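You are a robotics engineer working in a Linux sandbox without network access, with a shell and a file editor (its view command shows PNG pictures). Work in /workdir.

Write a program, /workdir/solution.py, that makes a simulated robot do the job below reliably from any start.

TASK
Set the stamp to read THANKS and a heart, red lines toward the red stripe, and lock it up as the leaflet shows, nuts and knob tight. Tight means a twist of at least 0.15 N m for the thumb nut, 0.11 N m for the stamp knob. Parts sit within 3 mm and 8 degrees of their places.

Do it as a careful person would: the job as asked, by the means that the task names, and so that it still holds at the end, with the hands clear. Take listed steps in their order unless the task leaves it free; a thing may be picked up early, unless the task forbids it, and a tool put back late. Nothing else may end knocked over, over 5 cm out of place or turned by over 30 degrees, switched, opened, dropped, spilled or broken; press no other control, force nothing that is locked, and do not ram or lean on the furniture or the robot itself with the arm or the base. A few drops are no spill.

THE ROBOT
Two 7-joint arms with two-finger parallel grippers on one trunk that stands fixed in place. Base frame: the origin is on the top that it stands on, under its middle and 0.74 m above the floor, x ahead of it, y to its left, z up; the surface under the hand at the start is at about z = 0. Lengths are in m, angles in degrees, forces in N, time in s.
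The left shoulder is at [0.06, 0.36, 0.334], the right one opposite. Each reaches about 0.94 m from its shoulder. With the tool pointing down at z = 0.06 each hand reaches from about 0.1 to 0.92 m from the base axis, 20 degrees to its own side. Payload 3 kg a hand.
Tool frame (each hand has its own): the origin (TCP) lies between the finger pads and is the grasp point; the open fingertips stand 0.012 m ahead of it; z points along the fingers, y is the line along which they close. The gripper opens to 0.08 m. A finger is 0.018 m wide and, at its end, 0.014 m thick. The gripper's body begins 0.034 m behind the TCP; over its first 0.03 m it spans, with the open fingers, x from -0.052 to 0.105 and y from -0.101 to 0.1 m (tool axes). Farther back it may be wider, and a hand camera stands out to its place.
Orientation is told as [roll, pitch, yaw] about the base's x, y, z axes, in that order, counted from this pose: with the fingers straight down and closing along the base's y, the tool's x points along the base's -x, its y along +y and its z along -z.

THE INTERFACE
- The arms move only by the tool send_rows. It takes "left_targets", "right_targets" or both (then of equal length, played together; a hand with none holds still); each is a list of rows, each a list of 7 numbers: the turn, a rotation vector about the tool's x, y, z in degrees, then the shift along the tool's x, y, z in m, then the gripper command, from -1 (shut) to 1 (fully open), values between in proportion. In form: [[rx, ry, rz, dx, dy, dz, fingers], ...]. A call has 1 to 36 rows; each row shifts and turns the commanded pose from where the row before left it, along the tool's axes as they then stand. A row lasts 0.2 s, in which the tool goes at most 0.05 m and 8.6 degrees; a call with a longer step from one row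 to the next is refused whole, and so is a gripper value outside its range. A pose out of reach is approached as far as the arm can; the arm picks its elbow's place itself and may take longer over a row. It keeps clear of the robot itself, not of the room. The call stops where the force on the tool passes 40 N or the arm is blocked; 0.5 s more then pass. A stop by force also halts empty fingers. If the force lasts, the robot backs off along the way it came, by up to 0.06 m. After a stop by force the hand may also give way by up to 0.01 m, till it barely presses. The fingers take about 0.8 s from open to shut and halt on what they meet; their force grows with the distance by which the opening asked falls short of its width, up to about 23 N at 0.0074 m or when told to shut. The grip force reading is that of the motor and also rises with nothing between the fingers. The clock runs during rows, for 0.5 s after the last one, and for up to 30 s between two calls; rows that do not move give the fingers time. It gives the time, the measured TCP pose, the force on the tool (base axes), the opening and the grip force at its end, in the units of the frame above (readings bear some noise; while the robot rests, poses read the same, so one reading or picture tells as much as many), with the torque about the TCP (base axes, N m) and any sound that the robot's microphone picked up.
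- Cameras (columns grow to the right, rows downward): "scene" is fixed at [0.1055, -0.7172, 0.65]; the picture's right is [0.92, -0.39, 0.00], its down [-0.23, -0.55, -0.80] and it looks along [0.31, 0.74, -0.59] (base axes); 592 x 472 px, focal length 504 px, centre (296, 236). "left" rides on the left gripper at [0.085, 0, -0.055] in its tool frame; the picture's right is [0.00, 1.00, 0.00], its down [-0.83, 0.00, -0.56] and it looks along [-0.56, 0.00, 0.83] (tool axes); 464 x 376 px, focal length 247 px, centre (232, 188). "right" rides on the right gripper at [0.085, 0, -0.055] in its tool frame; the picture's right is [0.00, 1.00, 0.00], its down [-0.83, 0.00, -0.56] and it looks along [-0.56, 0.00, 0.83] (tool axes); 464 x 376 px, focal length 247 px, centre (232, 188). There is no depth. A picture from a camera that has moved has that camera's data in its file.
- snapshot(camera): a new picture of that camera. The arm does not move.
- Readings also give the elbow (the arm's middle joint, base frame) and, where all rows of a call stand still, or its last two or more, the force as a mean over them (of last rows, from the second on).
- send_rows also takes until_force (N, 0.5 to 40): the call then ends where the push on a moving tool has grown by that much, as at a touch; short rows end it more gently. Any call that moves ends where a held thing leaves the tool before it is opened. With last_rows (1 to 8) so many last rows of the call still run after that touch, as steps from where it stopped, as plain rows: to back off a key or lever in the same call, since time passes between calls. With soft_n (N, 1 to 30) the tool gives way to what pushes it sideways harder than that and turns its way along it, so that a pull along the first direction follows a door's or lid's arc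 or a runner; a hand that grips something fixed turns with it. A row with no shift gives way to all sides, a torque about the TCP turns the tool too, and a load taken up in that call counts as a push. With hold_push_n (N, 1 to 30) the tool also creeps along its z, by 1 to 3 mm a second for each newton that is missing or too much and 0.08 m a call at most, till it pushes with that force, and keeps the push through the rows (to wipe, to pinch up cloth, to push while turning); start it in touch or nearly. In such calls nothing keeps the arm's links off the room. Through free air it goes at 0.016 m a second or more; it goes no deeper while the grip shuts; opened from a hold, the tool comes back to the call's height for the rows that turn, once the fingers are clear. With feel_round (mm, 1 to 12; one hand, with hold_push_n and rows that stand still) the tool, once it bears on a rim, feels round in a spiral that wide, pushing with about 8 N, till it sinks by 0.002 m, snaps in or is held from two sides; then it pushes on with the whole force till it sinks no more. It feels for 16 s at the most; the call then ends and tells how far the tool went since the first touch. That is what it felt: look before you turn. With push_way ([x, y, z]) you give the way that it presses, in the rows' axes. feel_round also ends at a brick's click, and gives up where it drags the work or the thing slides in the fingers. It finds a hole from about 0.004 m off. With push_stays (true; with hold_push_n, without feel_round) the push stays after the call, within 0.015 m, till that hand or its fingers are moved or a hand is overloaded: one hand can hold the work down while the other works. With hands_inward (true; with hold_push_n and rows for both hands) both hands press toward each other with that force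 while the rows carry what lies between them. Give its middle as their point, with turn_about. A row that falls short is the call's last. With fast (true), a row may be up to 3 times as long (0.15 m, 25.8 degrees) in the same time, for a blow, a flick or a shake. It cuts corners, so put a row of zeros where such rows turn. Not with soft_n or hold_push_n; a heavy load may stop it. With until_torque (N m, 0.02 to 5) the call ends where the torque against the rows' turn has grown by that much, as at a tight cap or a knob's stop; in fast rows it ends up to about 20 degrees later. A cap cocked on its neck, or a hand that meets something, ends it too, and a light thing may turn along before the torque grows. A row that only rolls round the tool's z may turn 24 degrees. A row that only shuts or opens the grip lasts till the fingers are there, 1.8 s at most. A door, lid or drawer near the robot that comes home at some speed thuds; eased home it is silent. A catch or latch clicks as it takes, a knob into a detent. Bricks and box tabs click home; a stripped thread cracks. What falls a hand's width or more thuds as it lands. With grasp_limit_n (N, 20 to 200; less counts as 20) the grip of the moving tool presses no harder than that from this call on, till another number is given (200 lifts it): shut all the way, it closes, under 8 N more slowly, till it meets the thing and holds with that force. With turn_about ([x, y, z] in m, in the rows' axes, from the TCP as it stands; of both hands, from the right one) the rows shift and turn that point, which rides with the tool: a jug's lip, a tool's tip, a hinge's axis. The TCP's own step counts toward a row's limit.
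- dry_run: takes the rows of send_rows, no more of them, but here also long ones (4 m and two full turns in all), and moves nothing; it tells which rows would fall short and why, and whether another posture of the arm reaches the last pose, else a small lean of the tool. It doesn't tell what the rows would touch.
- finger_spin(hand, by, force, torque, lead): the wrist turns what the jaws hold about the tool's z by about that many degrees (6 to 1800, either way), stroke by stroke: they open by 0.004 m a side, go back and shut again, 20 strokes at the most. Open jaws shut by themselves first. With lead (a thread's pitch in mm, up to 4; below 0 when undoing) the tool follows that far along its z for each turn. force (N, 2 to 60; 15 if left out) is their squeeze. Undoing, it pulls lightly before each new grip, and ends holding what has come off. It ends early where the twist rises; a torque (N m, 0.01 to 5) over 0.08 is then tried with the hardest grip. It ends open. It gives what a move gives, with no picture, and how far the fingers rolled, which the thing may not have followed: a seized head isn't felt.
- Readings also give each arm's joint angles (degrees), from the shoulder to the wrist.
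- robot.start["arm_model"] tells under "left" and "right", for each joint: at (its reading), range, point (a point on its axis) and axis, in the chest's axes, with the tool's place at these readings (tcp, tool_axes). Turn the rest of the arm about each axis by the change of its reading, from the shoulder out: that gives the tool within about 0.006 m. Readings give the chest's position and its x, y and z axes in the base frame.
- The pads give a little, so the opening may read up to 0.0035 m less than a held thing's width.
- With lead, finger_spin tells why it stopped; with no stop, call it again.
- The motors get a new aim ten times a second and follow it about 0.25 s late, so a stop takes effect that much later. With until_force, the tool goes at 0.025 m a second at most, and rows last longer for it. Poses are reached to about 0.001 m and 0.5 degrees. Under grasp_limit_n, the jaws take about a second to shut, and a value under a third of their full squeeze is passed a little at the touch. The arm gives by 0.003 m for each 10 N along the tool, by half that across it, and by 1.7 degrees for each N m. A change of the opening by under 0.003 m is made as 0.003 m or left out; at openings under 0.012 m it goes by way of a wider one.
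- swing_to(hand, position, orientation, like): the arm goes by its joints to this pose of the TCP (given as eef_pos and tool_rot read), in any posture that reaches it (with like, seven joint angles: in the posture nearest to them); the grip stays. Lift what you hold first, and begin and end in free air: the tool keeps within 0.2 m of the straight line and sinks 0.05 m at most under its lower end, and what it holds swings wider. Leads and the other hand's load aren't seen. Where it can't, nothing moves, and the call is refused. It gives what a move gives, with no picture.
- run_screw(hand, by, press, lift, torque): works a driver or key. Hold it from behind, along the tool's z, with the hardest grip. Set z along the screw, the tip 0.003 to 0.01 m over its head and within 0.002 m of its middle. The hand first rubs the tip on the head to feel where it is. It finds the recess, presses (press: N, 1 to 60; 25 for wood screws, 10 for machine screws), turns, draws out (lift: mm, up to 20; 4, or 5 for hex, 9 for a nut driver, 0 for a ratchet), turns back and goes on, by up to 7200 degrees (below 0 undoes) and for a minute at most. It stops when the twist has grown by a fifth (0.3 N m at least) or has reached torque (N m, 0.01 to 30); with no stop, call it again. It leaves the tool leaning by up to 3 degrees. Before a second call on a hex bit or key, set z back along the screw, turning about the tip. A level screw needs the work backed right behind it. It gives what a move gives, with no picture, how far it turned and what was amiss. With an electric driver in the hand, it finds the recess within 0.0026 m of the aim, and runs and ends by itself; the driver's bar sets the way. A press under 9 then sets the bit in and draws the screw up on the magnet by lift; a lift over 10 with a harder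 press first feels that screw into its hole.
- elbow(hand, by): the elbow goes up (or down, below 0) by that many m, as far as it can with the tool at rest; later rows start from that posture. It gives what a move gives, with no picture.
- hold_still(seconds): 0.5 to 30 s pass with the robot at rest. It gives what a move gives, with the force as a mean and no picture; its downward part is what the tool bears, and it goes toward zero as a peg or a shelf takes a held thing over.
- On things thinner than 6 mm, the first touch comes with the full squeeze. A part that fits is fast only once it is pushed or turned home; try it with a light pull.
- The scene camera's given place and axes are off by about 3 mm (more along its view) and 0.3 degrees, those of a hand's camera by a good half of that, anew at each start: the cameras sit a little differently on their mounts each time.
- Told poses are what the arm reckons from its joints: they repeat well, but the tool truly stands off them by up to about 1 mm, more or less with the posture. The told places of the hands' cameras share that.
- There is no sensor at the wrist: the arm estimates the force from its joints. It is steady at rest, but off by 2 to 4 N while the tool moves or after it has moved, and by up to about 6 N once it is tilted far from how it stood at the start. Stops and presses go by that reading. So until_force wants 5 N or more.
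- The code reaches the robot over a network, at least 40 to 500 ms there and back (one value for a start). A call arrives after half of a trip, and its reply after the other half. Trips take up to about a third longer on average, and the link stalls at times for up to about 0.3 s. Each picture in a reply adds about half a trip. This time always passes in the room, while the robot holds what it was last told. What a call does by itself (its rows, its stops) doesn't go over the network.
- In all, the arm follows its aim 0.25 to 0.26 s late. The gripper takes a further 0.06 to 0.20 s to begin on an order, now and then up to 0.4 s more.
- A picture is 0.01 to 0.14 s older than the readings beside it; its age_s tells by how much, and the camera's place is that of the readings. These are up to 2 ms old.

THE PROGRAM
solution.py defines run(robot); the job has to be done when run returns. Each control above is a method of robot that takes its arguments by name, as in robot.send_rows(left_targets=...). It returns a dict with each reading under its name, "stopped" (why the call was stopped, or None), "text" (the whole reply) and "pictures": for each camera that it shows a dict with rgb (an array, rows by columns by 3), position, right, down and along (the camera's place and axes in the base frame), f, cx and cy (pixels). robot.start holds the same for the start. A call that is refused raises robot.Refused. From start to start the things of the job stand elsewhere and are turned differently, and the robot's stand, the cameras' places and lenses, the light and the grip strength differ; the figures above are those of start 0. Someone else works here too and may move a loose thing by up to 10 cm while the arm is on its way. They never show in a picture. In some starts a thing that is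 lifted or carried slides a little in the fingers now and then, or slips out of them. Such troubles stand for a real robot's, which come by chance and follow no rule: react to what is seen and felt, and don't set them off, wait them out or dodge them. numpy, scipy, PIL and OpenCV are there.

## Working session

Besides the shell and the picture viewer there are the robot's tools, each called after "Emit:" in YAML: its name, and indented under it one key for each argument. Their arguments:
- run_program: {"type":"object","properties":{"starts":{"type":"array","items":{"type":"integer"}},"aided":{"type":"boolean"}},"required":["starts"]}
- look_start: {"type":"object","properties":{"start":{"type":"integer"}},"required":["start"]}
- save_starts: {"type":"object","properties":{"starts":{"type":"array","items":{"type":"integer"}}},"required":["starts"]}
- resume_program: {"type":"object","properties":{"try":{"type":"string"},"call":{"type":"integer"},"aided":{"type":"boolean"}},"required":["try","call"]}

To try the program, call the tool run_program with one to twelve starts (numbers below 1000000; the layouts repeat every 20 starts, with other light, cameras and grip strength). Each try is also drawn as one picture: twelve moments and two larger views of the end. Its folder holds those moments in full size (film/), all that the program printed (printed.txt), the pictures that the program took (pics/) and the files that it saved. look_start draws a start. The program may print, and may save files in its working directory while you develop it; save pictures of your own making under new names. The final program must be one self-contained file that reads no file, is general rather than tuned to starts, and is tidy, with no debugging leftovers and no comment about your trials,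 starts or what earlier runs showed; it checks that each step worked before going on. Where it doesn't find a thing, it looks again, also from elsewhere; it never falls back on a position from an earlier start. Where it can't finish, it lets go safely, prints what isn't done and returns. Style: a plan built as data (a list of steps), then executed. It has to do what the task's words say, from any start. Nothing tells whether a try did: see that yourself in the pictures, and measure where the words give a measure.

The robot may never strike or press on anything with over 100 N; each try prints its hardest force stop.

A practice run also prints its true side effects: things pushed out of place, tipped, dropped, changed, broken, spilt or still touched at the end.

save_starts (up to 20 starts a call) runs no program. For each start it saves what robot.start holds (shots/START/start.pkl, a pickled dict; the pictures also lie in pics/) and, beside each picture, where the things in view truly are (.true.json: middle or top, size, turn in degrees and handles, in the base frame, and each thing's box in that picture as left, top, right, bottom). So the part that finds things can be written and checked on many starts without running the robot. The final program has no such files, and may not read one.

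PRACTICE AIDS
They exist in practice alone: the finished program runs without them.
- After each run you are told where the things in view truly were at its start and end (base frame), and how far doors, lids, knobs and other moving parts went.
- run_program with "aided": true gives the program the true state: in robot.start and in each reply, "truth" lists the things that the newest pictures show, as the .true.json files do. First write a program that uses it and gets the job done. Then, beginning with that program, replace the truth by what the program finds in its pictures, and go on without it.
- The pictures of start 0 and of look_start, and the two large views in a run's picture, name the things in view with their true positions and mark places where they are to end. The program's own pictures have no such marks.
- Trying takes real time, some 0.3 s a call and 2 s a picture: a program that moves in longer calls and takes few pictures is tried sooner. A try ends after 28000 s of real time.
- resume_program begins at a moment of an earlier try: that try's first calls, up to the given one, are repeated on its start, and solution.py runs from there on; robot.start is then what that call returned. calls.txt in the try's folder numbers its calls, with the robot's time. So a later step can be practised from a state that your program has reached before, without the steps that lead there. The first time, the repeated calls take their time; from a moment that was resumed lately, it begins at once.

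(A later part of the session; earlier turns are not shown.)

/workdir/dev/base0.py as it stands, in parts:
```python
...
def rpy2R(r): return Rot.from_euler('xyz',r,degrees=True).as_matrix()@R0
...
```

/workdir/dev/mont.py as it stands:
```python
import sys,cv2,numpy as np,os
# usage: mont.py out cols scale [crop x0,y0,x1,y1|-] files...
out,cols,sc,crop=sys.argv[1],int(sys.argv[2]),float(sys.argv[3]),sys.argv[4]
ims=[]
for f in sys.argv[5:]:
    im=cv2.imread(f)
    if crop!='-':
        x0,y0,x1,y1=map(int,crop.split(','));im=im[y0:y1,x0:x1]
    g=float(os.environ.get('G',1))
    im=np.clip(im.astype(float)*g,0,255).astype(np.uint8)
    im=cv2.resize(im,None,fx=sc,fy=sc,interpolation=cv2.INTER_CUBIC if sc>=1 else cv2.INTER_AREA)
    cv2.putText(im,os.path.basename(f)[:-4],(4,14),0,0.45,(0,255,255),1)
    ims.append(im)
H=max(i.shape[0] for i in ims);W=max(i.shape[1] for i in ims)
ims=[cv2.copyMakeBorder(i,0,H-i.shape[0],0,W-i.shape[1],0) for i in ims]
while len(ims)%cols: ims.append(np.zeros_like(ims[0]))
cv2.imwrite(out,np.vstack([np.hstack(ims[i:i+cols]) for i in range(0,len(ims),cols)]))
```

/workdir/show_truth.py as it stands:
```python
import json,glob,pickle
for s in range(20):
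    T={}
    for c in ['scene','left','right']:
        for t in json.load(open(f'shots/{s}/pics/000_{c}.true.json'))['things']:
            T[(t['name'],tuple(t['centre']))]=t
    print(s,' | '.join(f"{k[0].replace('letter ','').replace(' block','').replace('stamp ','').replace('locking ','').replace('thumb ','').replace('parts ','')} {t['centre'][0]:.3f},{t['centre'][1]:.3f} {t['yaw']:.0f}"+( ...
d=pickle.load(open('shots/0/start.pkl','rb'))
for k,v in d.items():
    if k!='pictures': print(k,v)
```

View /workdir/v.png

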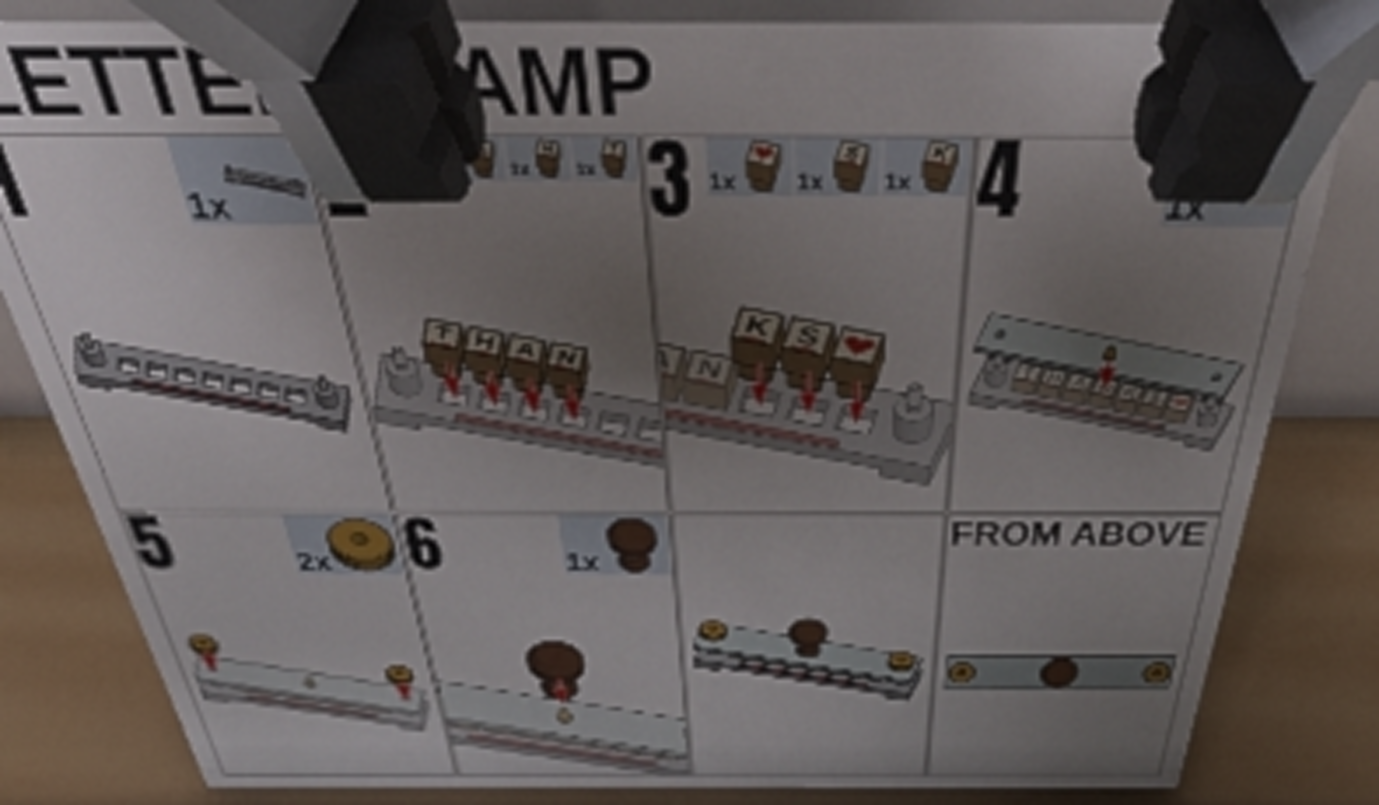

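View /workdir/v2.png

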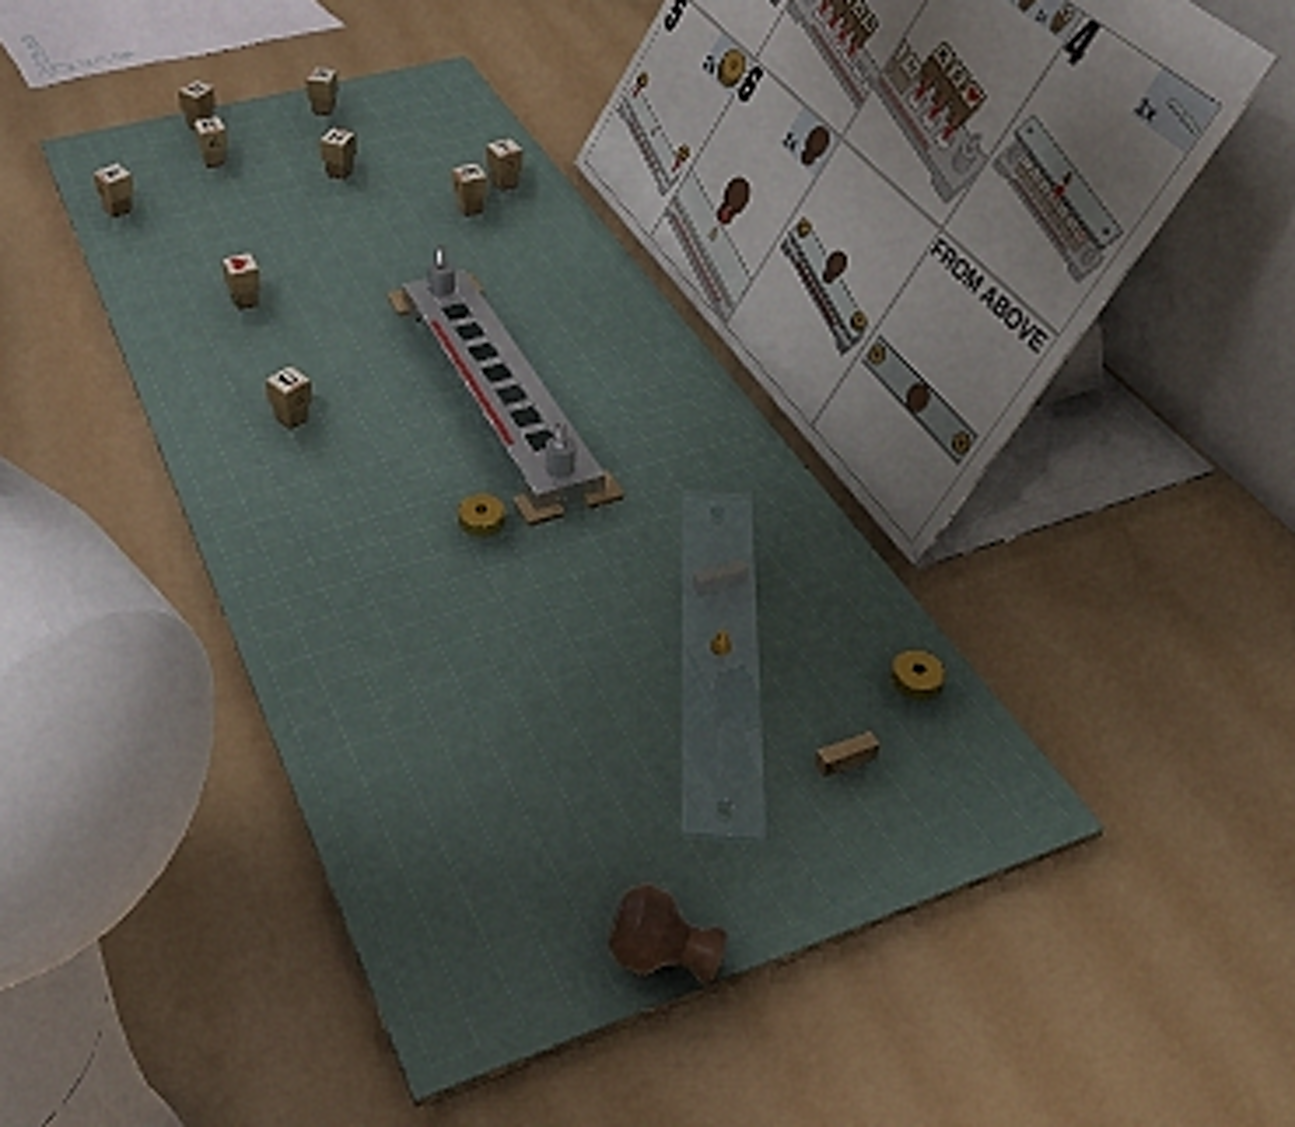

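```bash
cd /workdir/runs/003_start0/pics; rm /workdir/v*.png; G=1.5 python3 /workdir/dev/mont.py /workdir/v.png 2 1.6 0,0,464,300 006_right.png 008_right.png 010_right.png 013_right.png;  G=1.5 python3 /workdir/dev/mont.py /workdir/v2.png 3 2.2 122,70,342,270 015_right.png 018_right.png 022_right.png 028_left.png 031_left.png 037_left.png
```

```text
(no output)
```

View /workdir/v.png

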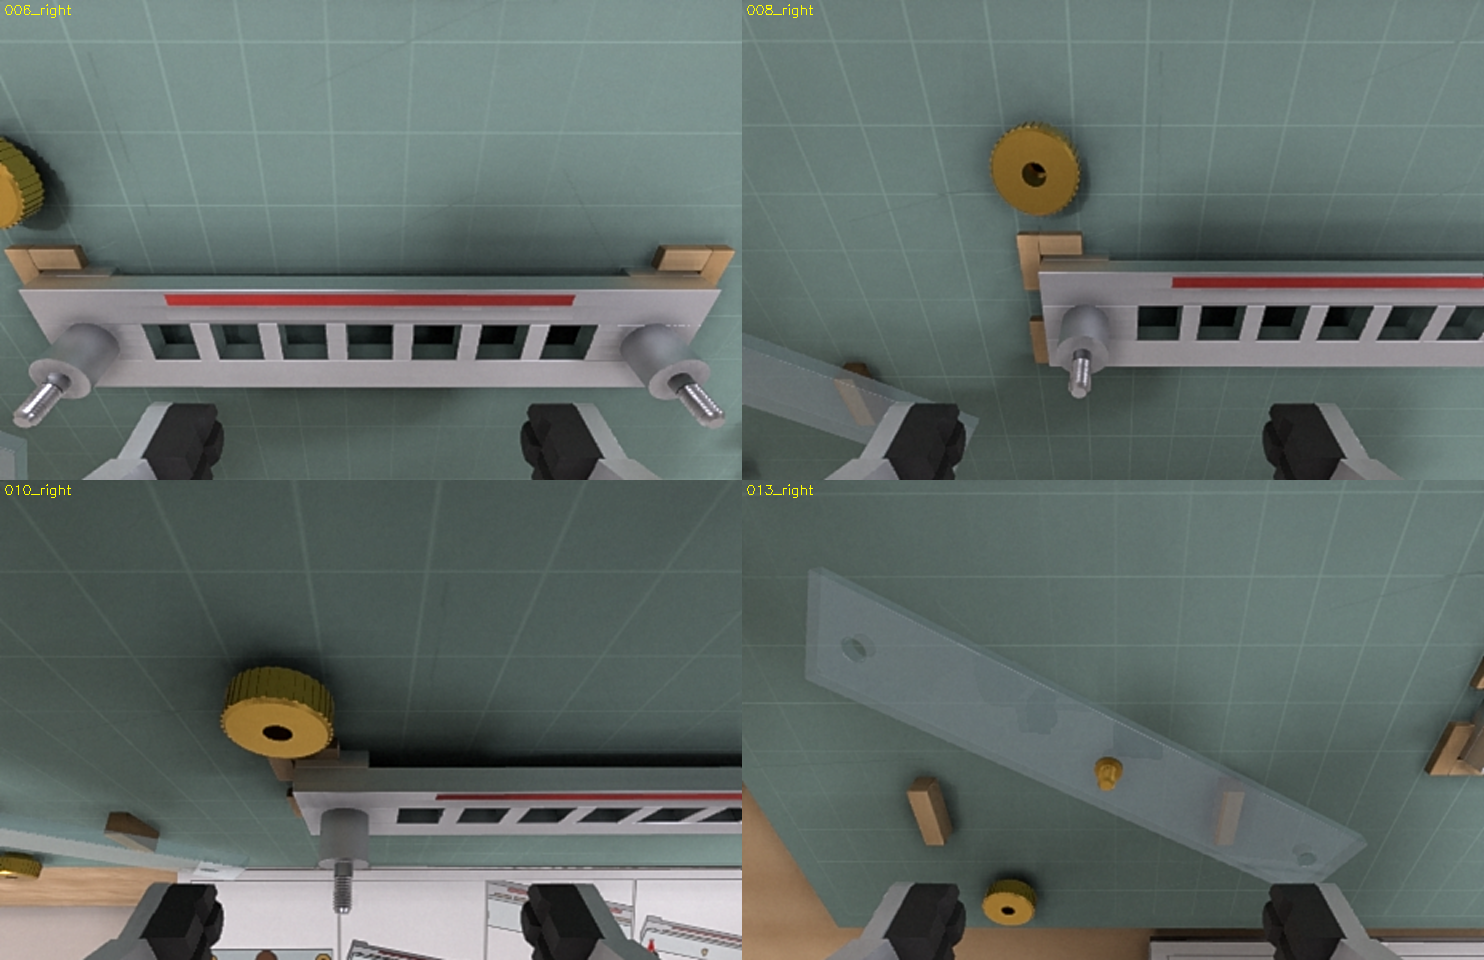

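View /workdir/v2.png

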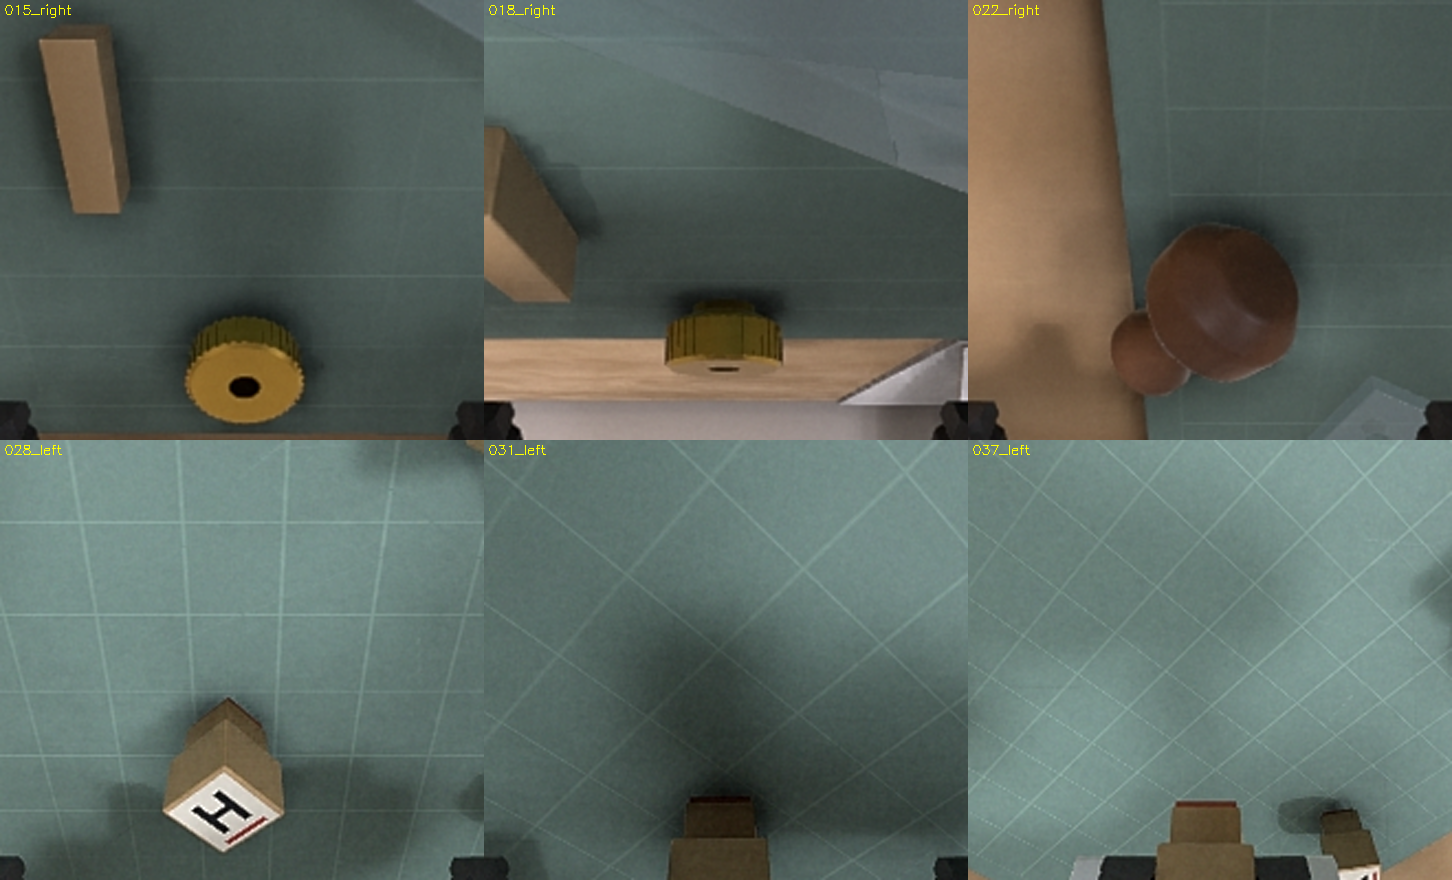

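```bash
cd /workdir/runs/003_start0/pics; G=1.5 python3 /workdir/dev/mont.py /workdir/v.png 2 2.2 72,200,392,376 031_left.png 037_left.png; python3 -c "
import cv2,numpy as np
a=[cv2.rotate(cv2.imread(f),cv2.ROTATE_180)[60:290] for f in ['043_right.png','041_right.png']]
cv2.imwrite('/workdir/v2.png',cv2.resize(np.hstack([a[0][:,60:400],a[1][:,60:400]]),None,fx=2.2,fy=2.2,interpolation=cv2.INTER_CUBIC))"
```

```text
(no output)
```

View /workdir/v.png

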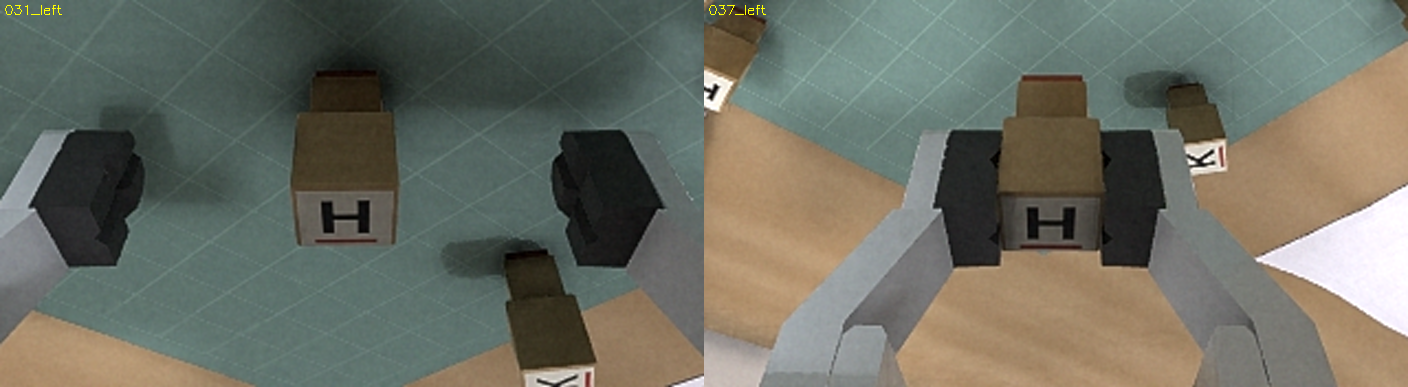

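View /workdir/v2.png

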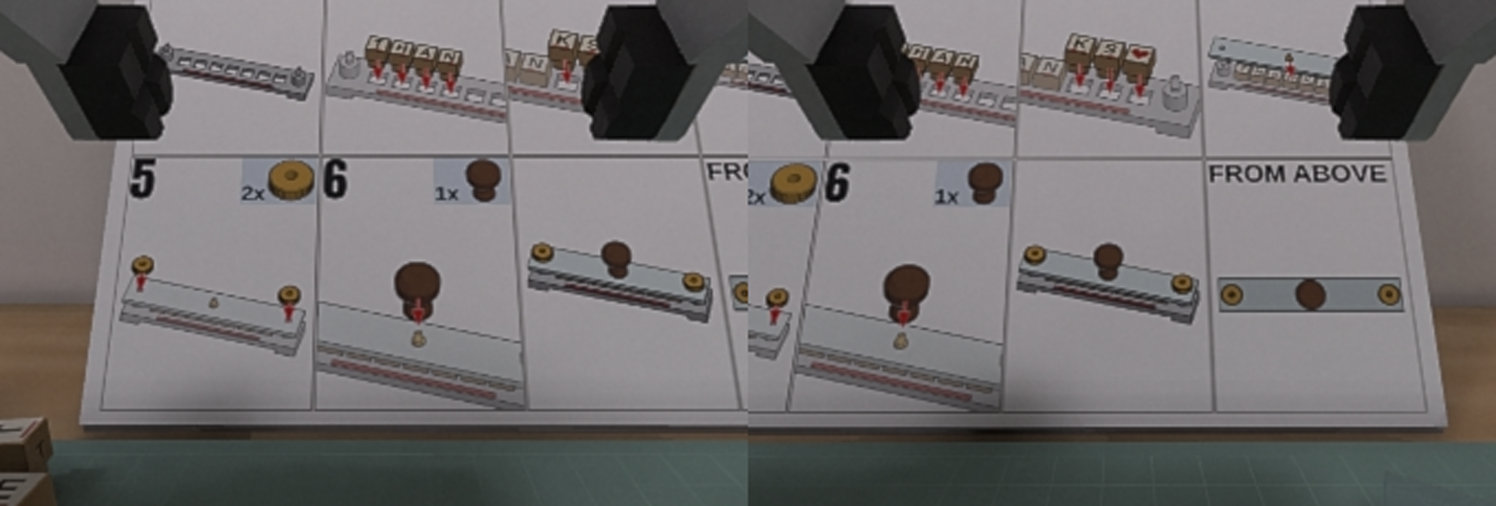

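```bash
cd /workdir; cat > dev/pv.py <<'E'
import cv2,json,numpy as np
def load(f):
    d=json.load(open(f[:-4]+'.json')); d={k:(np.array(v) if isinstance(v,list) else v) for k,v in d.items()}
    d['rgb']=cv2.imread(f)[:,:,::-1].copy(); return d
def proj(c,P):
    Q=(np.asarray(P)-c['position'])@np.array([c['right'],c['down'],c['along']]).T
    return np.stack([c['cx']+c['f']*Q[...,0]/Q[...,2],c['cy']+c['f']*Q[...,1]/Q[...,2]],-1)
def rect(c,o,ex,ey,w,h,res,gain=1.4,grid=0.01):
    u,v=np.meshgrid((np.arange(int(w/res))+.5)*res-w/2,(np.arange(int(h/res))+.5)*res-h/2)
    P=np.array(o)+u[...,None]*np.array(ex)+v[...,None]*np.array(ey)
    uv=(proj(c,P)-.5).astype(np.float32)
    im=cv2.remap(c['rgb'],uv[...,0],uv[...,1],cv2.INTER_CUBIC)
    im=np.clip(im*gain,0,255).astype(np.uint8)[:,:,::-1].copy()
    if grid:
        for i in range(-30,31):
            for j in range(-30,31):
                cv2.circle(im,(int((i*grid+w/2)/res),int((j*grid+h/2)/res)),1 if (i or j) else 3,(0,255,255),-1)
    return im
E
python3 -c "
import sys; sys.path.insert(0,'dev')
from pv import *
c=load('runs/003_start0/pics/006_right.png')
a=rect(c,[.403,.01,.020],[0,-1,0],[-1,0,0],.23,.07,.00016)
c=load('runs/003_start0/pics/010_right.png')
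b=rect(c,[.403,-.078,.030],[0,-1,0],[0,0,-1],.05,.06,.0001,grid=.005)
c=load('runs/003_start0/pics/018_right.png')
d=rect(c,[.501,-.27,.016],[0,-1,0],[0,0,-1],.04,.06,.0001,grid=.005)
c=load('runs/003_start0/pics/031_left.png')
e=np.array([np.cos(np.radians(43)),np.sin(np.radians(43)),0])
f=rect(c,np.array([.393,.267,.021])-e*.009,[e[1],-e[0],0],[0,0,-1],.04,.06,.0001,grid=.005,gain=2)
x=np.hstack([b,d,f]); x=cv2.copyMakeBorder(x,0,0,0,a.shape[1]-x.shape[1],0)
cv2.imwrite('v.png',np.vstack([a,x]))
"
```

```text
(no output)
```

View /workdir/v.png

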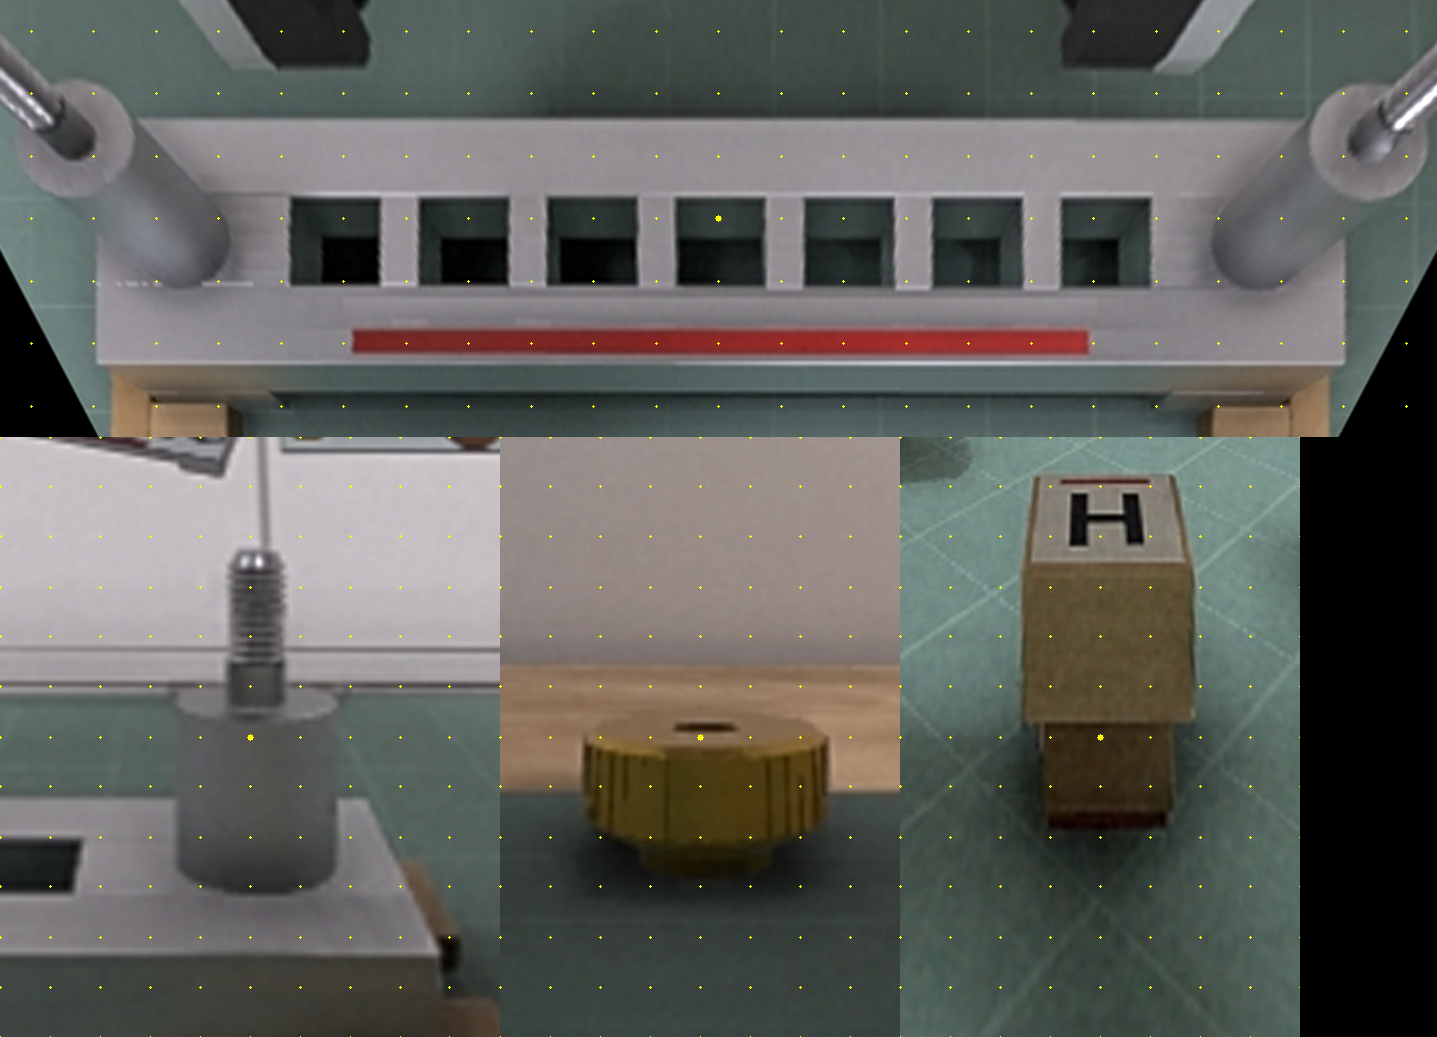

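```bash
cd /workdir
cat > dev/kin0.py <<'E'
import numpy as np
from scipy.spatial.transform import Rotation as Rot
def fk_model(m,q,chest):
    R=np.eye(3);t=np.zeros(3);pts=[]
    for a,p,ax,qq in zip(m['at'],m['point'],m['axis'],q):
        p=np.array(p);pts.append(R@p+t+chest)
        r=Rot.from_rotvec(np.radians(qq-a)*np.array(ax)/np.linalg.norm(ax)).as_matrix()
        t=t+R@(p-r@p);R=R@r
    return R@np.array(m['tcp'])+t+chest,R@np.array(m['tool_axes']).T,pts
if __name__=='__main__':
    import pickle
    np.set_printoptions(precision=4,suppress=True)
    for s in (0,5):
      d=pickle.load(open(f'shots/{s}/start.pkl','rb'))
      for h in('left','right'):
        p,R,pts=fk_model(d['arm_model'][h],[0,0,0,0,0,180,0],np.array([0,0,.334]))
        print(h,p,R.ravel());print(np.array(pts).ravel())
E
python3 dev/kin0.py
cat dev/base0.py > solution.py; cat >> solution.py <<'E'
def run(robot):
    np.set_printoptions(precision=2,suppress=True,linewidth=200)
    h='right'
    def rep(tag,r,p=None,R=None):
        q=np.array(r[h+'_eef_pos']);Q=rpy2R(r[h+'_tool_rot'])
        print(tag,'t',r['clock'],'err mm',(q-p)*1000,'deg',np.degrees(Rot.from_matrix(Q@R.T).as_rotvec()),'F',r[h+'_contact_force'],r[h+'_joint angles'],r['stopped'])
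    p=np.array([.38,-.1,.2]);R=rpy2R([0,0,90])
    t=time.time()
    r=robot.swing_to(hand=h,position=p.tolist(),orientation=[0,0,90]);rep('swing',r,p,R); print(r['text'][:300])
    for i in range(2): r=robot.hold_still(seconds=0.5);rep('hold',r,p,R)
    def mv(d,n=1,tag='mv',pad=0,**kw):
        nonlocal p
        d=np.array(d)/1000;p=p+d
        r=robot.send_rows(right_targets=[[0,0,0,*map(float,R.T@d/n),1]]*n+[[0,0,0,0,0,0,1]]*pad,**kw);rep(tag+str(d*1000),r,p,R);return r
    mv([0,80,-100],3);mv([0,0,0]);mv([0,0,0]);mv([0,0,0],pad=4)
    for d in ([.3,0,0],[.3,0,0],[.3,0,0],[-.3,0,0],[-.3,0,0],[-.3,0,0],[0,.3,0],[0,.3,0],[0,.3,0],[0,-.3,0],[0,-.3,0],[0,-.3,0],[1,0,0],[-1,0,0],[0,1,0],[0,-1,0]): mv(d)
    mv([0,0,-10],2);mv([0,0,-10],2,until_force=6);mv([0,0,-10],5,pad=2);mv([0,0,30],2,pad=2)
    mv([0,200,0],5);mv([0,0,0],pad=2);mv([0,-200,0],5,pad=3)
    for pp,yaw in (([.3,.1,.1],0),([.3,.15,.1],10),([.35,-.2,.1],170),([.45,-.2,.1],-60)):
        p=np.array(pp);R=rpy2R([0,0,yaw])
        r=robot.swing_to(hand=h,position=p.tolist(),orientation=[0,0,yaw]);rep('swing',r,p,R)
        mv([0,0,0])
    print(time.time()-t)
E
```

```text
left [0.1479 0.36   0.8272] [-1.     -0.0003  0.0001 -0.0003  1.     -0.     -0.0001 -0.     -1.    ]
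[0.06   0.36   0.334  0.06   0.36   0.334  0.06   0.36   0.65   0.1425
 0.36   0.6501 0.0599 0.36   1.0341 0.0599 0.36   1.0341 0.1478 0.36
 0.9272]
right [ 0.1479 -0.36    0.827 ] [-1.     -0.     -0.0001 -0.      1.      0.      0.0001  0.     -1.    ]
[ 0.06   -0.36    0.334   0.06   -0.36    0.334   0.06   -0.36    0.65
  0.1425 -0.36    0.65    0.0599 -0.36    1.034   0.0599 -0.36    1.034
  0.1479 -0.36    0.927 ]
left [0.1481 0.3599 0.827 ] [-1.     -0.0001  0.0001 -0.0001  1.     -0.     -0.0001 -0.     -1.    ]
[0.06   0.36   0.334  0.06   0.36   0.334  0.0599 0.36   0.65   0.1425
 0.36   0.65   0.06   0.36   1.034  0.06   0.36   1.034  0.1481 0.36
 0.927 ]
right [ 0.148 -0.36   0.827] [-1.      0.0004 -0.0001  0.0004  1.      0.      0.0001  0.     -1.    ]
[ 0.06   -0.36    0.334   0.06   -0.36    0.334   0.06   -0.36    0.65
  0.1425 -0.3601  0.65    0.06   -0.3601  1.0341  0.06   -0.3601  1.0341
  0.1479 -0.3601  0.927 ]
```

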